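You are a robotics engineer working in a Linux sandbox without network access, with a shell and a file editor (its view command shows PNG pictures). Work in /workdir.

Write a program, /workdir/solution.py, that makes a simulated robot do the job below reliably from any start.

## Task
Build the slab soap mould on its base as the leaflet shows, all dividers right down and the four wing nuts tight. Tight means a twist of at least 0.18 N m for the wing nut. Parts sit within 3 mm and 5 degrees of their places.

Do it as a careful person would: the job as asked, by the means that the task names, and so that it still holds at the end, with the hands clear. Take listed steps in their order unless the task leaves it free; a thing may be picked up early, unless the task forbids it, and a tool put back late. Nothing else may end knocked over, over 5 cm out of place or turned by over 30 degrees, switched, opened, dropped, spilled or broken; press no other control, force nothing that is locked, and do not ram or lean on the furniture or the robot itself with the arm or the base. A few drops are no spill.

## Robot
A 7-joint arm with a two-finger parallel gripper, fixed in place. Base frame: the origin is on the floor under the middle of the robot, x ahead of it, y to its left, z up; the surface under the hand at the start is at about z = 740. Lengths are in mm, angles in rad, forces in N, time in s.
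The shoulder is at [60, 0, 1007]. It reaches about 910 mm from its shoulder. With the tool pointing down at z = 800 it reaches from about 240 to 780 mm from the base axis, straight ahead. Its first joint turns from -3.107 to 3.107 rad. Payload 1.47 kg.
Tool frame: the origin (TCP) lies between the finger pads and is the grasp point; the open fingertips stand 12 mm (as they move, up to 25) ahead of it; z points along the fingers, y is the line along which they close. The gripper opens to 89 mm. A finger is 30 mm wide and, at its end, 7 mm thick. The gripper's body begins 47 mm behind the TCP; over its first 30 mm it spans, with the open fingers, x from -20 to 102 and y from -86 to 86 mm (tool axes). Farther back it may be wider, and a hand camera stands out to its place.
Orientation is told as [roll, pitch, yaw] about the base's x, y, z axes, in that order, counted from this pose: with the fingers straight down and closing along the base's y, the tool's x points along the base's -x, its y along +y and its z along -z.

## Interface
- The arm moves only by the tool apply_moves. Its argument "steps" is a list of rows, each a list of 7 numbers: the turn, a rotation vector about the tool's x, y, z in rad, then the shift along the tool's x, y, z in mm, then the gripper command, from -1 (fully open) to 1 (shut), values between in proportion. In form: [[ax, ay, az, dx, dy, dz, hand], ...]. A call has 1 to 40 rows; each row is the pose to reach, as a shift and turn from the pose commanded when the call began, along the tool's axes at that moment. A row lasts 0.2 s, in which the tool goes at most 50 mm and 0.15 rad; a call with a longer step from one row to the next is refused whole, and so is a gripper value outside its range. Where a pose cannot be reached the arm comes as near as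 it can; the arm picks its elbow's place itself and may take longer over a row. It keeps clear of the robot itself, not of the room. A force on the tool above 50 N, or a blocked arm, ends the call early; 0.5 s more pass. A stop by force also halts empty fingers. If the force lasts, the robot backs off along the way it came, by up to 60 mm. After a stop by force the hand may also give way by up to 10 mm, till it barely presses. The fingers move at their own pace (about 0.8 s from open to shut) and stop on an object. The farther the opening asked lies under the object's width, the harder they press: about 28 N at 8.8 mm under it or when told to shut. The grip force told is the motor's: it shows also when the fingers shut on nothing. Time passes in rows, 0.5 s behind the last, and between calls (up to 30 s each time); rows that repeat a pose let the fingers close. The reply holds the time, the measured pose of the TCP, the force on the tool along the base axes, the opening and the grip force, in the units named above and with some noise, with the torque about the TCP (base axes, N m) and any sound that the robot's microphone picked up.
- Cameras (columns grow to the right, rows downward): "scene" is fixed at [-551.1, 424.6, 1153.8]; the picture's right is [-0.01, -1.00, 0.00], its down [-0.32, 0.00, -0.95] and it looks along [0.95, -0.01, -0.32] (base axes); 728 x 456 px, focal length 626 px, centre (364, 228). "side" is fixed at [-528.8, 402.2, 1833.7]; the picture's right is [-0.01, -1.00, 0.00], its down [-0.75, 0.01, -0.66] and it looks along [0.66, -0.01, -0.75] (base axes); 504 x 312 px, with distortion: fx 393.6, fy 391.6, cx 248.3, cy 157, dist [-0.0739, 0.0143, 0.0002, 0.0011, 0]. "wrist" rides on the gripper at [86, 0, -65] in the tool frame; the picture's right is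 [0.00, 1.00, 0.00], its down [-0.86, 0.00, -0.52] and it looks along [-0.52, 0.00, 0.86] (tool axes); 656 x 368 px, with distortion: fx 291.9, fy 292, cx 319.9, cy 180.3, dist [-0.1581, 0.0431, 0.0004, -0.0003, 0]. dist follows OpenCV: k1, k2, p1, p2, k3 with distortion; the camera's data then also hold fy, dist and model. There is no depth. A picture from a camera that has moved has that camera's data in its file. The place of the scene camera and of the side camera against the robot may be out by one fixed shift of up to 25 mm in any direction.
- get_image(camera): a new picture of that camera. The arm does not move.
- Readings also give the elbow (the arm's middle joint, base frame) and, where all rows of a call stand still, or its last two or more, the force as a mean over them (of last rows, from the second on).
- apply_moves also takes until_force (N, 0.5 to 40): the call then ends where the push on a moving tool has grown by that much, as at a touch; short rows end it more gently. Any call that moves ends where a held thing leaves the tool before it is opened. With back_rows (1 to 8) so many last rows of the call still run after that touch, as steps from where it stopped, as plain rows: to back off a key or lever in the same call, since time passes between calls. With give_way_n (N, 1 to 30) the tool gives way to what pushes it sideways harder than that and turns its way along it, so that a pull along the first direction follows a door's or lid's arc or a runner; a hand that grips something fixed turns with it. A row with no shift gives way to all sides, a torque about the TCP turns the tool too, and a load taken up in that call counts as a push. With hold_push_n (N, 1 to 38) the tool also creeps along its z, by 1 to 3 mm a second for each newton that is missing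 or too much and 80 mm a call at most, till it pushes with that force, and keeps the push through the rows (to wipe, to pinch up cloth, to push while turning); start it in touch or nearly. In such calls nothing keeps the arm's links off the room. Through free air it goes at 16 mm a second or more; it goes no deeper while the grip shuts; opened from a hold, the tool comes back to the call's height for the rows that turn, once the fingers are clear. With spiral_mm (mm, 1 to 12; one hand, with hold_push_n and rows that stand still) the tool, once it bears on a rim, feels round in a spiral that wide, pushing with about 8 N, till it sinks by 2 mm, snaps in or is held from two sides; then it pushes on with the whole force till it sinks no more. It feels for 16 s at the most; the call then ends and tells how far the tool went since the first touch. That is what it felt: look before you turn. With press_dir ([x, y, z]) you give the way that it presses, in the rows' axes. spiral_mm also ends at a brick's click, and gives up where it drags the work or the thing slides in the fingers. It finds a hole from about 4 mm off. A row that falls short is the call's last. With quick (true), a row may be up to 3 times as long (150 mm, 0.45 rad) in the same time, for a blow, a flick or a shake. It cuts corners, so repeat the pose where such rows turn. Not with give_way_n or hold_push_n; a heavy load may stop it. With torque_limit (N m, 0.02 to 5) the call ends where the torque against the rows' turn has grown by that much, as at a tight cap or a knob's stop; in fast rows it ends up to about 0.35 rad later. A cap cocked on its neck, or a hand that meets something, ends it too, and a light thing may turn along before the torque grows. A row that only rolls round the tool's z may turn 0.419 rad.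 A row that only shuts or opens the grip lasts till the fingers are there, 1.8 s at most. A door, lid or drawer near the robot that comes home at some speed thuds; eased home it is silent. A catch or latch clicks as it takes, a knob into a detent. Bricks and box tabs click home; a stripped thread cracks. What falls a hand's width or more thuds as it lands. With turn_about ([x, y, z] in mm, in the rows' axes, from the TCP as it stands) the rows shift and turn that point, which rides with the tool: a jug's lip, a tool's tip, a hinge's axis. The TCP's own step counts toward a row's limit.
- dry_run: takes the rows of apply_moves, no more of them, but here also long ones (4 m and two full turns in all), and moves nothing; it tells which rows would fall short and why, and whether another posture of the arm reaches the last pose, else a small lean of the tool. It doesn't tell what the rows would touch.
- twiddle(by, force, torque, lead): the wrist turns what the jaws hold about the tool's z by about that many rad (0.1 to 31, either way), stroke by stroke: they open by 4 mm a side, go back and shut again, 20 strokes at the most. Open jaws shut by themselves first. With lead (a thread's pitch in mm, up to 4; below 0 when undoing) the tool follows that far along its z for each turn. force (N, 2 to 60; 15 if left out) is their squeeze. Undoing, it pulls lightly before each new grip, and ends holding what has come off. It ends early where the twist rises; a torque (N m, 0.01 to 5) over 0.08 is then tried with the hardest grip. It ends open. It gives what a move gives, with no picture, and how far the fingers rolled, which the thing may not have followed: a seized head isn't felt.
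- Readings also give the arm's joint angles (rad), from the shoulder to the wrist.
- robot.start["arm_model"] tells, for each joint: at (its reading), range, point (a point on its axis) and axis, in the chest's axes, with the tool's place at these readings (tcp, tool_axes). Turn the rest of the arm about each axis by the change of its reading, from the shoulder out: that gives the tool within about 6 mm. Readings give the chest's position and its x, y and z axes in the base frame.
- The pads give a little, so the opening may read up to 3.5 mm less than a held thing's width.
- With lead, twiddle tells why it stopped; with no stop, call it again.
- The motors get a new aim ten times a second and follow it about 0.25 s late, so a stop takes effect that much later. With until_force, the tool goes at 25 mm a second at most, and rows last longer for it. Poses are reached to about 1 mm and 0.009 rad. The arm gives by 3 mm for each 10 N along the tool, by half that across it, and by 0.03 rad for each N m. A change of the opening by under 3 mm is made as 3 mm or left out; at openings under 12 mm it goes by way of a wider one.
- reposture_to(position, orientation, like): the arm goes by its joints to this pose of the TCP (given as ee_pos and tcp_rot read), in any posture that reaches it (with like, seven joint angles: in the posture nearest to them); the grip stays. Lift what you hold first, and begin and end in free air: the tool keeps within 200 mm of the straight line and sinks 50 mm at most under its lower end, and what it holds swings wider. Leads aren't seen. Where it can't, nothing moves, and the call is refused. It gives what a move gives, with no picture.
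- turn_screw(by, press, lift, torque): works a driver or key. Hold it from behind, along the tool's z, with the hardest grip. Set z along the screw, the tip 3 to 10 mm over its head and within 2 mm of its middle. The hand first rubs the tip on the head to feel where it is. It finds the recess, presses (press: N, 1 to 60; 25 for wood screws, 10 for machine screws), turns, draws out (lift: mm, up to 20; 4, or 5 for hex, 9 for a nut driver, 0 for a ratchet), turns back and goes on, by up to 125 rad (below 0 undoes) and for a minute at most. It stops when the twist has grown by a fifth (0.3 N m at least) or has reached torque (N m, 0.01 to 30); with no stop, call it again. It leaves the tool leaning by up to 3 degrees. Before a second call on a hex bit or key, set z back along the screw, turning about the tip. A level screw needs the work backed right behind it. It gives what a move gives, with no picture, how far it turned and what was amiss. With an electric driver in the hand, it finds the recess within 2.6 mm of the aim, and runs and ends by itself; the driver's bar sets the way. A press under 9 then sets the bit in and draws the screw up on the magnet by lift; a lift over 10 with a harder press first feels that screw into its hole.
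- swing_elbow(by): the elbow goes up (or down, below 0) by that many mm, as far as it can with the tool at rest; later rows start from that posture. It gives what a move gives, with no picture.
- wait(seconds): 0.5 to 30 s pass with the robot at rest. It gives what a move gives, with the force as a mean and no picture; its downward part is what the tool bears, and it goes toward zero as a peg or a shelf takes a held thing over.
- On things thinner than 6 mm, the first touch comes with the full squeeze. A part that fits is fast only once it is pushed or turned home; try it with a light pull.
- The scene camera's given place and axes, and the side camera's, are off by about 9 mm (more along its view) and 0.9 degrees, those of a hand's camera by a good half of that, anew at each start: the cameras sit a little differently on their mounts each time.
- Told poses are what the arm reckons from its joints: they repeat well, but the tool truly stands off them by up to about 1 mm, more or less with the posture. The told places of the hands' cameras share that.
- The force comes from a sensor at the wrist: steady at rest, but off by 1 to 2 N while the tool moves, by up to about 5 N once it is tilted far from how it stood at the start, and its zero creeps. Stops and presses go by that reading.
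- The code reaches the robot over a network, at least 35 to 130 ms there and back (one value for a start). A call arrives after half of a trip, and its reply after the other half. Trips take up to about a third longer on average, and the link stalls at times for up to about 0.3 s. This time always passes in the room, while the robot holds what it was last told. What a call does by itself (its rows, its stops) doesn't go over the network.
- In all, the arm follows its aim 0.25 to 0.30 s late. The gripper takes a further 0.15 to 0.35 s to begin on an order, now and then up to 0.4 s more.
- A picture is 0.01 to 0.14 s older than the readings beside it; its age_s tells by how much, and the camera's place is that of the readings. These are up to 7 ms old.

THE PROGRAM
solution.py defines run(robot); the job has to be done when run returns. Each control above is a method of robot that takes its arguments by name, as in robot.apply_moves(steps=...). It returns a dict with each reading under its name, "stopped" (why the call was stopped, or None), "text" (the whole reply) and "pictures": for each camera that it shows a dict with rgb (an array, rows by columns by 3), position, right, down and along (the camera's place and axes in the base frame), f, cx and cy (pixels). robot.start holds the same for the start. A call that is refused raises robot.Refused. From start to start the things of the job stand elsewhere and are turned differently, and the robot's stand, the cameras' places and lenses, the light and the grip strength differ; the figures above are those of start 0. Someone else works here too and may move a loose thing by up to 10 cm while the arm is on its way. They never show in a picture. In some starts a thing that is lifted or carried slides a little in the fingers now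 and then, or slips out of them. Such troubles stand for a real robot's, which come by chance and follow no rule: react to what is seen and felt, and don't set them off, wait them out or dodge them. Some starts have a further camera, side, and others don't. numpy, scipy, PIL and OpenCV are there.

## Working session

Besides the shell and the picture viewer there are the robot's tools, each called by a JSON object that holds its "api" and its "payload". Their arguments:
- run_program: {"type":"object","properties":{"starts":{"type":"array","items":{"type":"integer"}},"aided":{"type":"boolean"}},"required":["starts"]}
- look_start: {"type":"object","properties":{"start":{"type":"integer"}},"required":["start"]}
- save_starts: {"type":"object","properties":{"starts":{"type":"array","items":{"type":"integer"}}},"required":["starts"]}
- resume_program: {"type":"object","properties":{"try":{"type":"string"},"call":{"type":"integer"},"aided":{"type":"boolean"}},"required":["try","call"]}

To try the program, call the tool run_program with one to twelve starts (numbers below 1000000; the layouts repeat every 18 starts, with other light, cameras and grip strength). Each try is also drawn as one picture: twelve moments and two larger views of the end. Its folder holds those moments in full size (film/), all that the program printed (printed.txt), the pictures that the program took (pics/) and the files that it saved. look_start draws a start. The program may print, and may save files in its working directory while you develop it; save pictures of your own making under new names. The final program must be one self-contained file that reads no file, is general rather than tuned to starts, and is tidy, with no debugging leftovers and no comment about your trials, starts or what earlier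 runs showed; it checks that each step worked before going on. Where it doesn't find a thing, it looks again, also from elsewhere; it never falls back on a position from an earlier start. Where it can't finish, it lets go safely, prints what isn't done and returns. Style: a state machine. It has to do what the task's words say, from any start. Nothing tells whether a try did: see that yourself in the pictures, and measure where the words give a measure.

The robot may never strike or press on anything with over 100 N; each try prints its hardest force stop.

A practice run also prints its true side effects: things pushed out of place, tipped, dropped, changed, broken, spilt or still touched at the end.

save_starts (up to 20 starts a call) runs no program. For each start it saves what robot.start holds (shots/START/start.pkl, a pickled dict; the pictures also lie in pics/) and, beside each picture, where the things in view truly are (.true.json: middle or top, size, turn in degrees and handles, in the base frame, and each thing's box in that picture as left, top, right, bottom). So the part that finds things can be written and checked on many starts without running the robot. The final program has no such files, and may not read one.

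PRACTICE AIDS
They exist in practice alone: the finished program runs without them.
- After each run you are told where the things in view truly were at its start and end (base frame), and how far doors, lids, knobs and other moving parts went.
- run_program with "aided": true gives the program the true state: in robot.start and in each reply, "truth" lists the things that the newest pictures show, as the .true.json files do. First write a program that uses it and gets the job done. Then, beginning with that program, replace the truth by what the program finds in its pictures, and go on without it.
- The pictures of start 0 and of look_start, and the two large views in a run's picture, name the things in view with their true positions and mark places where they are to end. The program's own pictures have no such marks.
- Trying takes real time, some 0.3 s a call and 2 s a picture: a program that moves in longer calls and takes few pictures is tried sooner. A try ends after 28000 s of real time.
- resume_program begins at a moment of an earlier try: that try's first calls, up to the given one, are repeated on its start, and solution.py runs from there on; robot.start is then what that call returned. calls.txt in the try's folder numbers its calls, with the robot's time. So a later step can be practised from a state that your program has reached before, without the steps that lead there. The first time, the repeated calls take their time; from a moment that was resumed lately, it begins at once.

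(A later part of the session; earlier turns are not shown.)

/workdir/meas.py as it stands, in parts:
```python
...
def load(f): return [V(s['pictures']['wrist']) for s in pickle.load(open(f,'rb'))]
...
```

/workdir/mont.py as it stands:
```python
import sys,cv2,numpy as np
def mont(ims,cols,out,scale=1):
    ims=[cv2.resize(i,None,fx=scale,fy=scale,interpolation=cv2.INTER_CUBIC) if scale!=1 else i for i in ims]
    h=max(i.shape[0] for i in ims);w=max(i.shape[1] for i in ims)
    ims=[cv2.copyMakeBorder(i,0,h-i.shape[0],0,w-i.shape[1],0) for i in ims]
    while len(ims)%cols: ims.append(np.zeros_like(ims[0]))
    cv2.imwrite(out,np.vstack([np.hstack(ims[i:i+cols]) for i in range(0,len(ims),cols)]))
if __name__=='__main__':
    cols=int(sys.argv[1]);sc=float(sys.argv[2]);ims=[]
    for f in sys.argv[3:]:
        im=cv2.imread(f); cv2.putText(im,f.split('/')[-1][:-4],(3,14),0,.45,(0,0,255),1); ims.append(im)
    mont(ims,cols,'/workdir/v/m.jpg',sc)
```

View /workdir/v/m.jpg

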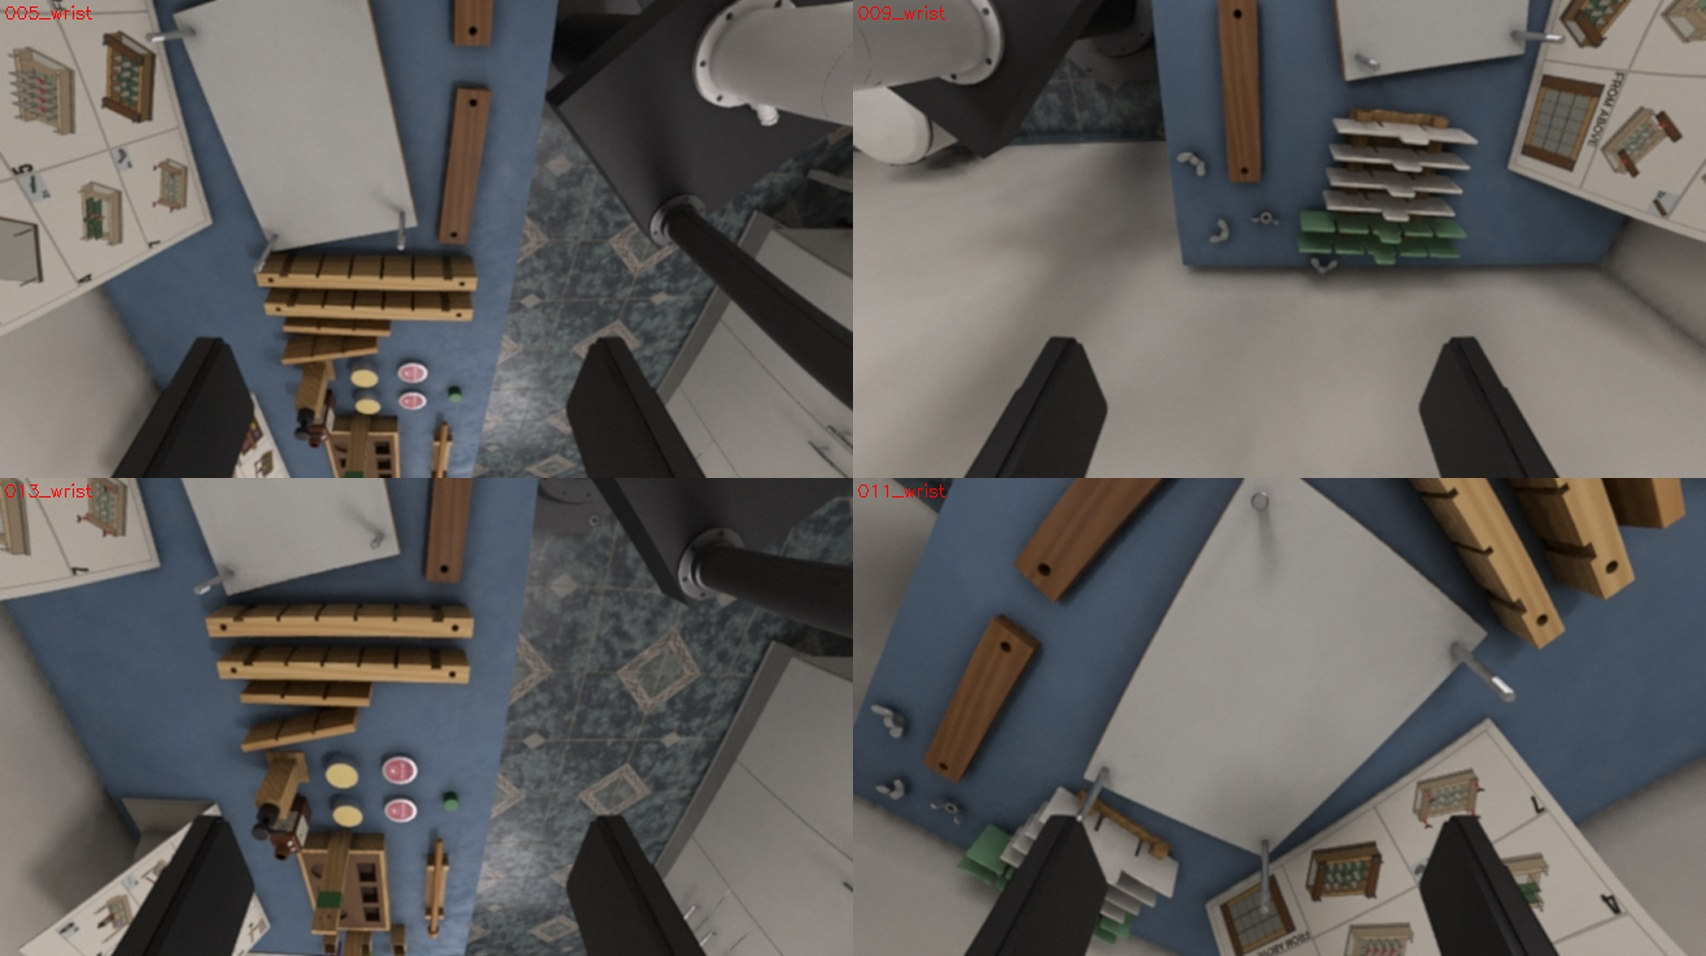

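View /workdir/v/side0.jpg

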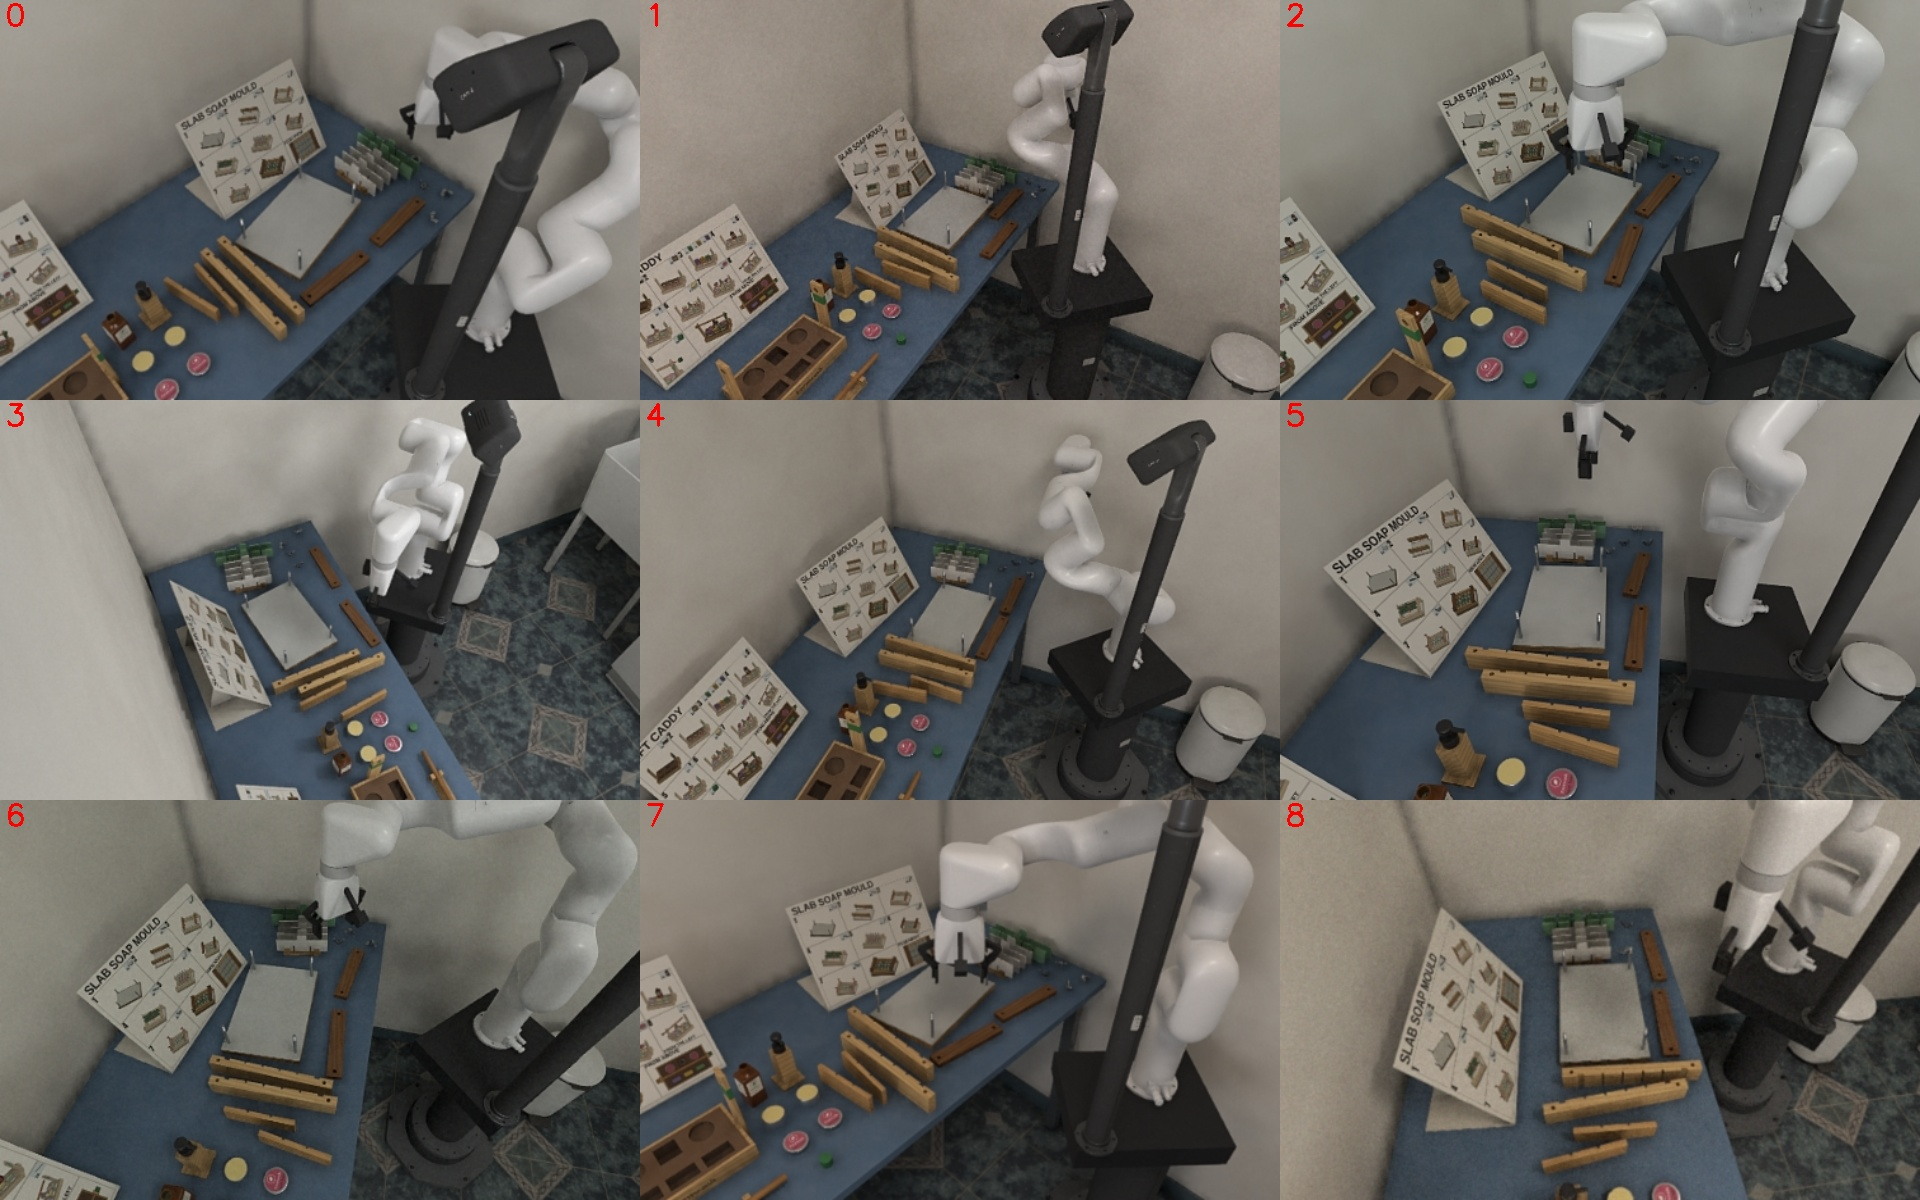

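```bash
cd /workdir; cat > plan.py <<'E'
import json,glob,numpy as np,cv2
from mont import mont
def truth(s):
    T={}
    for f in sorted(glob.glob(f'/workdir/shots/{s}/pics/*.true.json')):
        for t in json.load(open(f))['things']: T[(t['name'],*t['centre'])]=t
    return list(T.values())
if __name__=='__main__':
  ims=[]
  for s in range(18):
    im=np.full((600,600,3),255,np.uint8); k=.5
    f=lambda p:(int((950-p[1])*k),int((900-p[0])*k))
    cv2.circle(im,f([60,0]),int(710*k),(0,0,255),1); cv2.circle(im,f([60,0]),5,(0,0,255),-1); cv2.circle(im,f([60,0]),int(200*k),(0,0,255),1)
    for t in truth(s):
        a=np.radians(t['yaw']); R=np.array([[np.cos(a),-np.sin(a)],[np.sin(a),np.cos(a)]]); c=np.array(t['centre'][:2]); h=np.array(t['size'][:2])/2
        P=[c+R@(h*q) for q in [(1,1),(1,-1),(-1,-1),(-1,1)]]
        col={'mould base':(100,100,100),'side board':(0,120,200),'end board':(0,160,255),'clamp bar':(0,0,140),'long divider':(0,160,0),'cross divider':(200,100,100),'wing nut':(0,0,0)}.get(t['name'],(255,0,255))
        if t['name']=='wing nut' and t['tilt']>20: col=(255,0,0)
        cv2.polylines(im,[np.array([f(p) for p in P])],True,col,1,cv2.LINE_AA)
        if 'board' in t['name']: cv2.line(im,f(c),f(c+R@[0,25]),col,1)
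        if t['name']=='mould base':
            for q in [(1,1),(1,-1),(-1,-1),(-1,1)]: cv2.circle(im,f(c+R@(np.array([134,90])*q)),2,col,-1)
    cv2.putText(im,str(s),(5,25),0,1,(0,0,0),2); ims.append(im)
  mont(ims[:9],3,'v/p0.jpg'); mont(ims[9:],3,'v/p1.jpg')
E
python3 plan.py
```

```text
(no output)
```

View /workdir/v/p0.jpg

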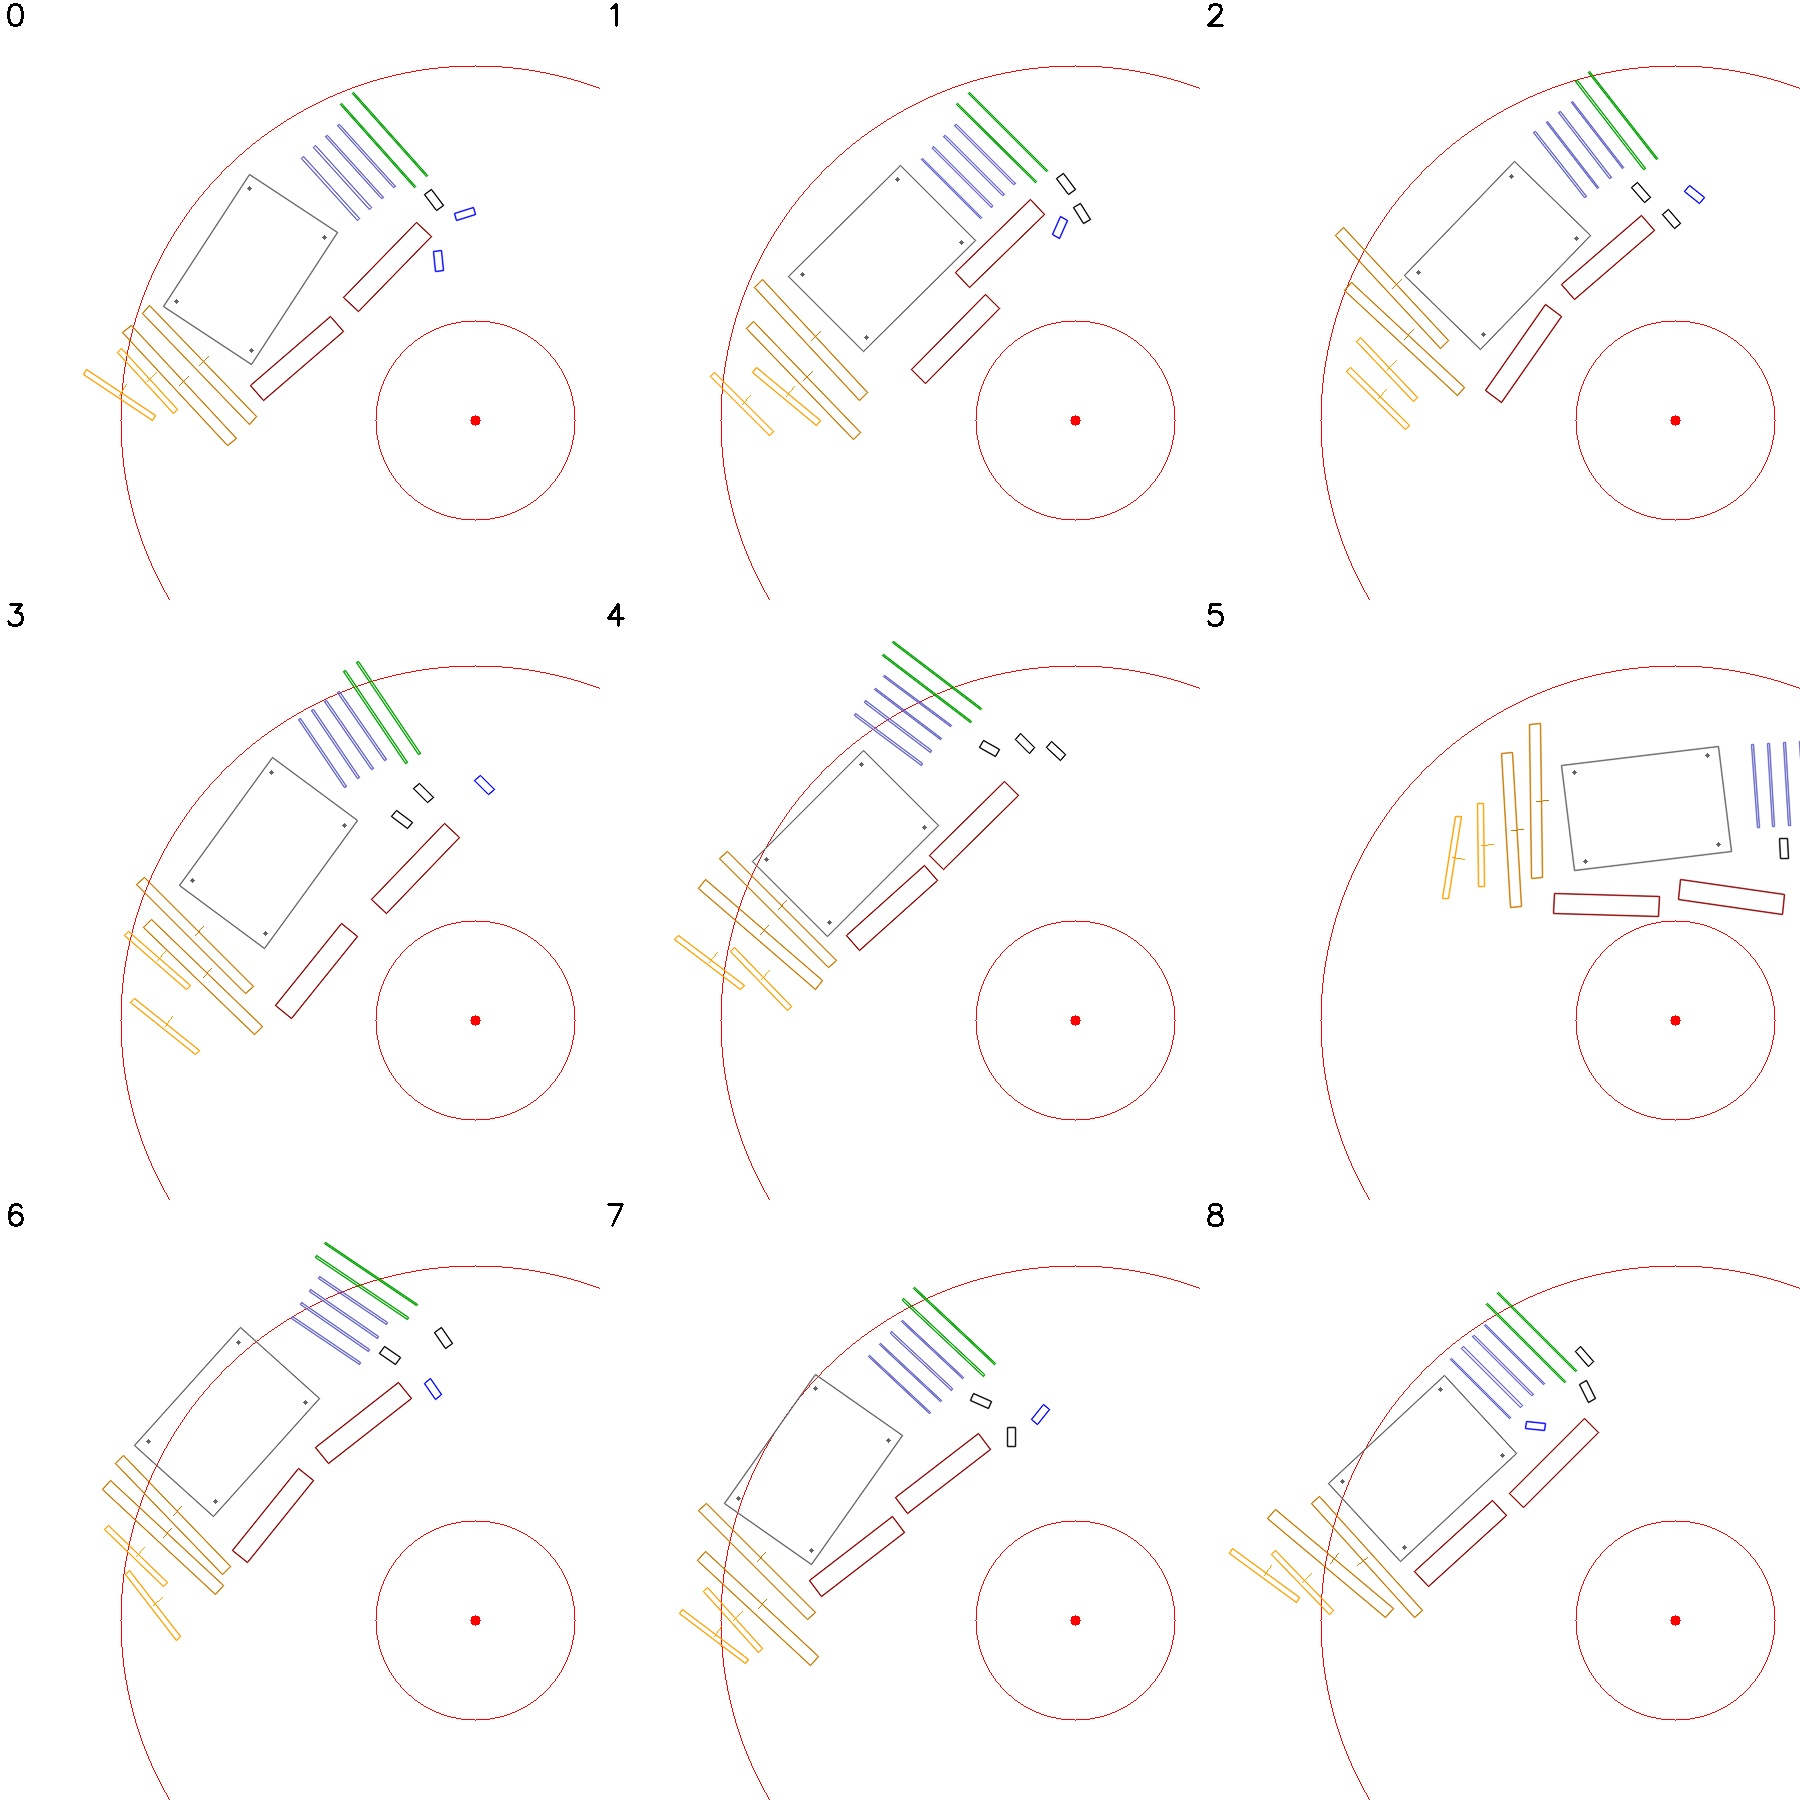

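View /workdir/v/p1.jpg

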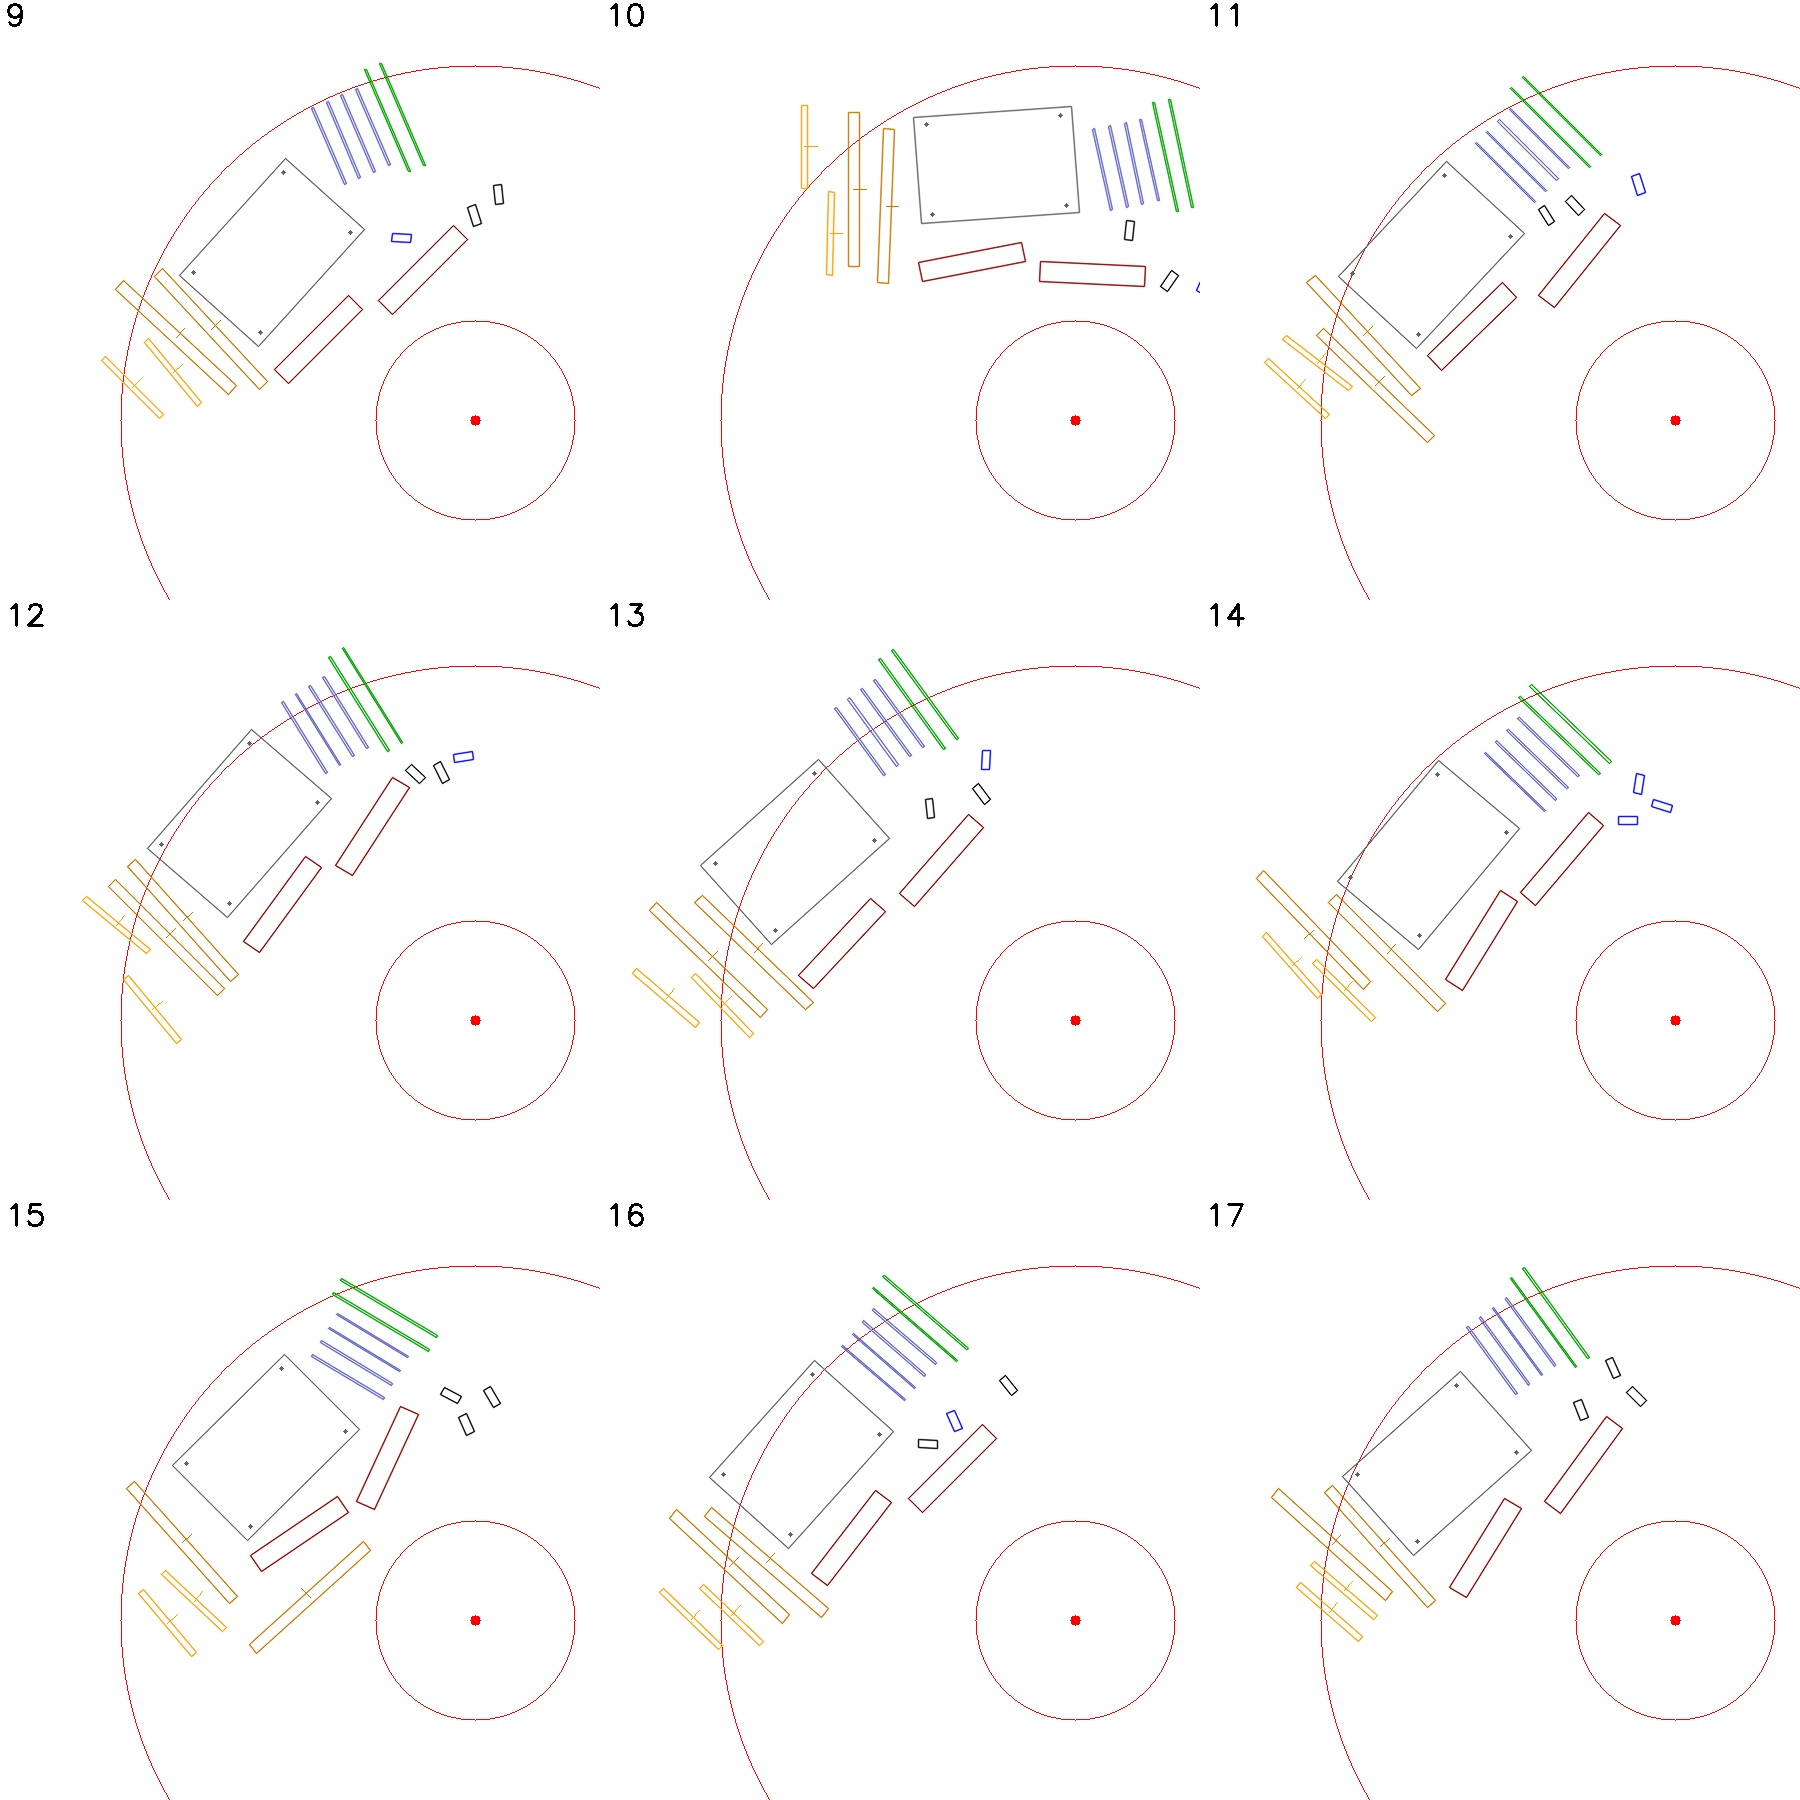

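```bash
cd /workdir; cat > reach.py <<'E'
from plan import *
for s in range(18):
    T=truth(s); b=[t for t in T if t['name']=='mould base'][0]
    a=np.radians(b['yaw']); ex=np.array([np.cos(a),np.sin(a)]); ey=np.array([-ex[1],ex[0]]); c=np.array(b['centre'][:2])-[60,0]
    if ey@c<0: ex,ey=-ex,-ey
    d=lambda x,y:int(np.linalg.norm(c+x*ex+y*ey))
    gap=[]
    for t in T:
        if t['name']=='clamp bar':
            a=np.radians(t['yaw']); R=np.array([[np.cos(a),-np.sin(a)],[np.sin(a),np.cos(a)]]); h=np.array(t['size'][:2])/2
            P=np.array([np.array(t['centre'][:2])-[60,0]-c+R@(h*[i,j]) for i in(-1,1) for j in np.linspace(-1,1,30)]); m=abs(P@ex)<165
            if m.any(): gap.append(int((-P[m]@ey).min()-106))
    far=lambda n:[int(np.linalg.norm(np.array(t['centre'][:2])-[60,0])) for t in T if t['name']==n]
    print(s,'off',int(c@ex),'farline',int(c@ey+90),'farside',d(0,90),'ends',d(-114,0),d(114,0),'bars',d(-134,0),d(134,0),'studs',d(-134,90),d(134,90),'gap',gap,'| S',far('side board'),'E',far('end board'),'L',max(far('long divider')),'N',far('wing nut'))
E
python3 reach.py; python3 - <<'E'
import pickle
s=pickle.load(open('/workdir/shots/3/start.pkl','rb'))
print(s.keys()); print({k:v for k,v in s['pictures']['wrist'].items() if k!='rgb'}); print(s['arm_model'])
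for i in range(18):
    s=pickle.load(open(f'/workdir/shots/{i}/start.pkl','rb')); print(i,s['ee_pos'],s['tcp_rot'],s['joint angles'],s['elbow'],[(k,v['rgb'].shape[:2],round(v['f'])) for k,v in s['pictures'].items()])
E
```

```text
0 off 7 farline 630 farside 630 ends 550 554 bars 555 558 studs 642 646 gap [30, 81] | S [561, 595] E [659, 712] L 595 N [326, 412, 447]
1 off -44 farline 591 farside 593 ends 525 506 bars 532 509 studs 617 598 gap [91, 17] | S [551, 548] E [578, 666] L 591 N [386, 413, 472]
2 off -9 farline 573 farside 573 ends 499 494 bars 504 499 studs 591 587 gap [31, 26] | S [624, 564] E [584, 595] L 617 N [402, 452, 460]
3 off 27 farline 620 farside 621 ends 537 548 bars 541 554 studs 629 641 gap [89, 115] | S [584, 550] E [646, 620] L 647 N [465, 470, 426]
4 off -74 farline 664 farside 668 ends 604 575 bars 611 577 studs 696 666 gap [25, 30] | S [633, 651] E [633, 739] L 742 N [569, 539, 561]
5 off -5 farline 516 farside 516 ends 443 440 bars 448 445 studs 535 532 gap [46, 43] | S [518, 501] E [522, 551] L 575 N [406, 454, 405]
6 off -37 farline 723 farside 724 ends 651 638 bars 656 640 studs 743 729 gap [62, 60] | S [639, 645] E [689, 644] L 722 N [469, 567, 555]
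7 off -53 farline 691 farside 693 ends 623 604 bars 629 606 studs 716 695 gap [22, 59] | S [646, 634] E [684, 722] L 635 N [387, 416, 476]
8 off -162 farline 656 farside 675 ends 630 568 bars 639 566 studs 719 656 gap [33, 46] | S [628, 698] E [748, 825] L 638 N [477, 557, 489]
9 off -22 farline 615 farside 616 ends 543 533 bars 548 537 studs 635 625 gap [54, 116] | S [558, 620] E [611, 688] L 627 N [409, 453, 392]
10 off -121 farline 609 farside 621 ends 570 519 bars 578 519 studs 660 609 gap [51, 92] | S [571, 639] E [615, 769] L 573 N [336, 375, 394]
11 off -90 farline 671 farside 677 ends 616 581 bars 623 582 studs 707 672 gap [25, 100] | S [645, 602] E [724, 758] L 648 N [473, 476, 483]
12 off -12 farline 703 farside 703 ends 626 621 bars 630 625 studs 718 713 gap [36, 79] | S [616, 638] E [741, 645] L 680 N [499, 526, 506]
13 off -191 farline 714 farside 739 ends 695 629 bars 704 627 studs 784 716 gap [63, 87] | S [656, 742] E [705, 819] L 716 N [512, 549, 489]
14 off -64 farline 679 farside 682 ends 616 591 bars 622 593 studs 708 683 gap [50, 81] | S [591, 745] E [664, 773] L 627 N [409, 428, 477]
15 off -51 farline 629 farside 631 ends 564 543 bars 570 545 studs 656 634 gap [26, 58] | S [606, 333] E [563, 615] L 647 N [391, 447, 451]
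16 off -120 farline 717 farside 727 ends 670 628 bars 677 628 studs 761 718 gap [52, 111] | S [627, 699] E [687, 768] L 683 N [465, 487, 458]
17 off -144 farline 641 farside 657 ends 608 551 bars 617 551 studs 698 641 gap [36, 84] | S [608, 702] E [664, 691] L 658 N [519, 453, 460]
dict_keys(['stopped', 'text', 'time_s', 'ee_pos', 'tcp_rot', 'ft_force', 'torque', 'grip_width', 'grip_force', 'joint angles', 'elbow', 'chest position', 'chest axes', 'pictures', 'arm_model'])
{'position': array([  15.1,  362.5, 1083.7]), 'right': array([-2.e-04,  1.e+00,  2.e-04]), 'down': array([8.557e-01, 1.000e-04, 5.174e-01]), 'along': array([ 5.174e-01,  3.000e-04, -8.557e-01]), 'f': 291.9, 'cx': 319.9, 'cy': 180.3, 'fy': 292.0, 'dist': array([-0.1581,  0.0431,  0.0004, -0.0003,  0.    ]), 'model': 'radial', 'age_s': 0.038}
{'at': [1.44426, -0.3824, 0.01082, 2.2712, 0.00436, 1.25297, -1.68861], 'range': [[-3.05433, 3.05433], [-2.02458, 2.05949], [-3.05433, 3.05433], [-0.05236, 3.15905], [-3.05433, 3.05433], [-1.65806, 3.10669], [-3.05433, 3.05433]], 'point': [[60.0, 0.0, 0.0], [60.0, 0.0, 0.0], [46.2, -108.5, 271.8], [51.8, -60.1, 291.4], [92.5, 287.1, 258.0], [92.5, 287.1, 258.0], [101.4, 362.6, 161.0]], 'axis': [[0.0, 0.0, 1.0], [-0.992, 0.1261, 0.0], [-0.0471, -0.3702, 0.9278], [-0.9932, 0.1161, -0.0041], [0.1116, 0.9433, -0.3126], [-0.9931, 0.1175, 0.0001], [-0.0001, -0.0002, -1.0]], 'slides': [False, False, False, False, False, False, False], 'tcp': [101.4, 362.5, 11.2], 'tool_axes': [[-1.0, 0.0, 0.0001], [0.0, 1.0, -0.0002], [-0.0001, -0.0002, -1.0]]}
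0 [448.6, 114.2, 999.6] [0.0, 0.0, 0.0] [1.674, -0.688, -1.105, 2.154, -0.616, 1.384, -2.33] [124.0, -161.9, 1248.0] [('scene', (456, 728), 626), ('wrist', (368, 656), 292), ('side', (312, 504), 394)]
1 [459.8, -49.0, 1018.1] [0.004, 0.0, -0.004] [-1.658, -0.887, 1.093, 2.094, 0.761, 1.566, 2.365] [124.9, 207.0, 1210.8] [('scene', (456, 728), 626), ('wrist', (368, 656), 292), ('side', (312, 504), 394)]
2 [143.9, 396.6, 1072.5] [0.002, 0.0, -0.002] [1.337, -0.25, 0.021, 2.0, 0.007, 1.389, -1.784] [54.0, -20.8, 1304.1] [('scene', (456, 728), 599), ('wrist', (368, 656), 292), ('side', (312, 504), 394)]
3 [101.4, 362.4, 1018.1] [0.0, 0.0, 0.0] [1.445, -0.382, 0.01, 2.271, 0.005, 1.253, -1.688] [52.0, -60.0, 1297.9] [('scene', (456, 728), 626), ('wrist', (368, 656), 292), ('side', (312, 504), 394)]
4 [463.1, 9.2, 1033.3] [0.0, 0.001, 0.002] [1.471, 1.089, -2.098, 2.028, 0.897, 1.768, 2.382] [129.8, 242.0, 1166.1] [('scene', (456, 728), 606), ('wrist', (368, 656), 292), ('side', (312, 504), 394)]
5 [449.0, -114.0, 1053.6] [0.002, 0.0, 0.001] [-1.756, -0.754, 1.051, 2.009, 0.637, 1.569, 2.29] [137.8, 170.0, 1238.8] [('scene', (456, 728), 626), ('wrist', (368, 656), 292), ('side', (312, 504), 299)]
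6 [430.1, 316.3, 997.1] [-0.002, 0.0, 0.0] [0.63, 0.04, 0.079, 1.906, -0.003, 1.197, -2.431] [109.1, 41.1, 1298.1] [('scene', (456, 728), 626), ('wrist', (368, 656), 292), ('side', (312, 504), 280)]
7 [120.6, 459.5, 1011.7] [0.002, -0.001, 0.0] [1.436, -0.047, 0.003, 1.965, 0.0, 1.22, -1.702] [65.0, 38.1, 1302.0] [('scene', (456, 728), 570), ('wrist', (368, 656), 292), ('side', (312, 504), 394)]
8 [103.7, 448.3, 1058.9] [0.0, 0.0, 0.0] [1.454, -0.099, 0.019, 1.887, 0.002, 1.354, -1.669] [62.0, 22.9, 1303.9] [('scene', (456, 728), 626), ('wrist', (368, 656), 292), ('side', (312, 504), 297)]
9 [396.9, -88.4, 1006.4] [0.0, 0.0, 0.0] [-1.084, -0.583, 0.674, 2.334, 0.365, 1.302, 2.546] [28.9, 127.9, 1274.2] [('scene', (456, 728), 626), ('wrist', (368, 656), 292), ('side', (312, 504), 306)]
10 [452.8, 53.0, 1011.4] [0.0, 0.002, 0.0] [1.517, -0.737, -1.063, 2.147, -0.632, 1.442, -2.456] [96.0, -180.1, 1241.1] [('scene', (456, 728), 626), ('wrist', (368, 656), 292), ('side', (312, 504), 394)]
11 [391.6, -3.5, 1064.4] [0.0, 0.0, 0.0] [0.942, -0.702, -0.672, 2.21, -0.414, 1.52, -2.723] [-6.1, -146.9, 1256.8] [('scene', (456, 728), 561), ('wrist', (368, 656), 292), ('side', (312, 504), 394)]
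12 [393.2, 243.3, 1065.9] [0.0, 0.0, 0.0] [0.803, -0.229, -0.152, 1.995, -0.035, 1.374, -2.48] [55.1, -17.0, 1304.1] [('scene', (456, 728), 520), ('wrist', (368, 656), 292), ('side', (312, 504), 394)]
13 [386.5, 93.3, 1063.2] [0.0, 0.0, 0.0] [1.232, -0.67, -0.684, 2.196, -0.405, 1.503, -2.45] [40.9, -152.9, 1261.9] [('scene', (456, 728), 594), ('wrist', (368, 656), 292), ('side', (312, 504), 394)]
14 [474.1, 245.1, 999.9] [0.0, 0.0, 0.0] [0.442, 0.019, 0.093, 1.923, -0.002, 1.199, -2.606] [110.0, 28.9, 1298.8] [('scene', (456, 728), 609), ('wrist', (368, 656), 292), ('side', (312, 504), 394)]
15 [265.8, 342.8, 1022.9] [0.0, 0.0, 0.0] [1.038, -0.264, -0.007, 2.154, -0.002, 1.251, -2.11] [47.1, -22.3, 1303.8] [('scene', (456, 728), 626), ('wrist', (368, 656), 292), ('side', (312, 504), 394)]
16 [110.3, 478.0, 1086.7] [0.0, 0.0, 0.0] [1.464, 0.009, 0.002, 1.688, 0.0, 1.445, -1.676] [66.0, 54.9, 1299.0] [('scene', (456, 728), 598), ('wrist', (368, 656), 292), ('side', (312, 504), 394)]
17 [171.3, 374.6, 1032.5] [0.002, -0.002, 0.0] [1.295, -0.298, -0.012, 2.159, -0.003, 1.281, -1.857] [51.0, -35.0, 1302.1] [('scene', (456, 728), 626), ('wrist', (368, 656), 292), ('side', (312, 504), 394)]
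```

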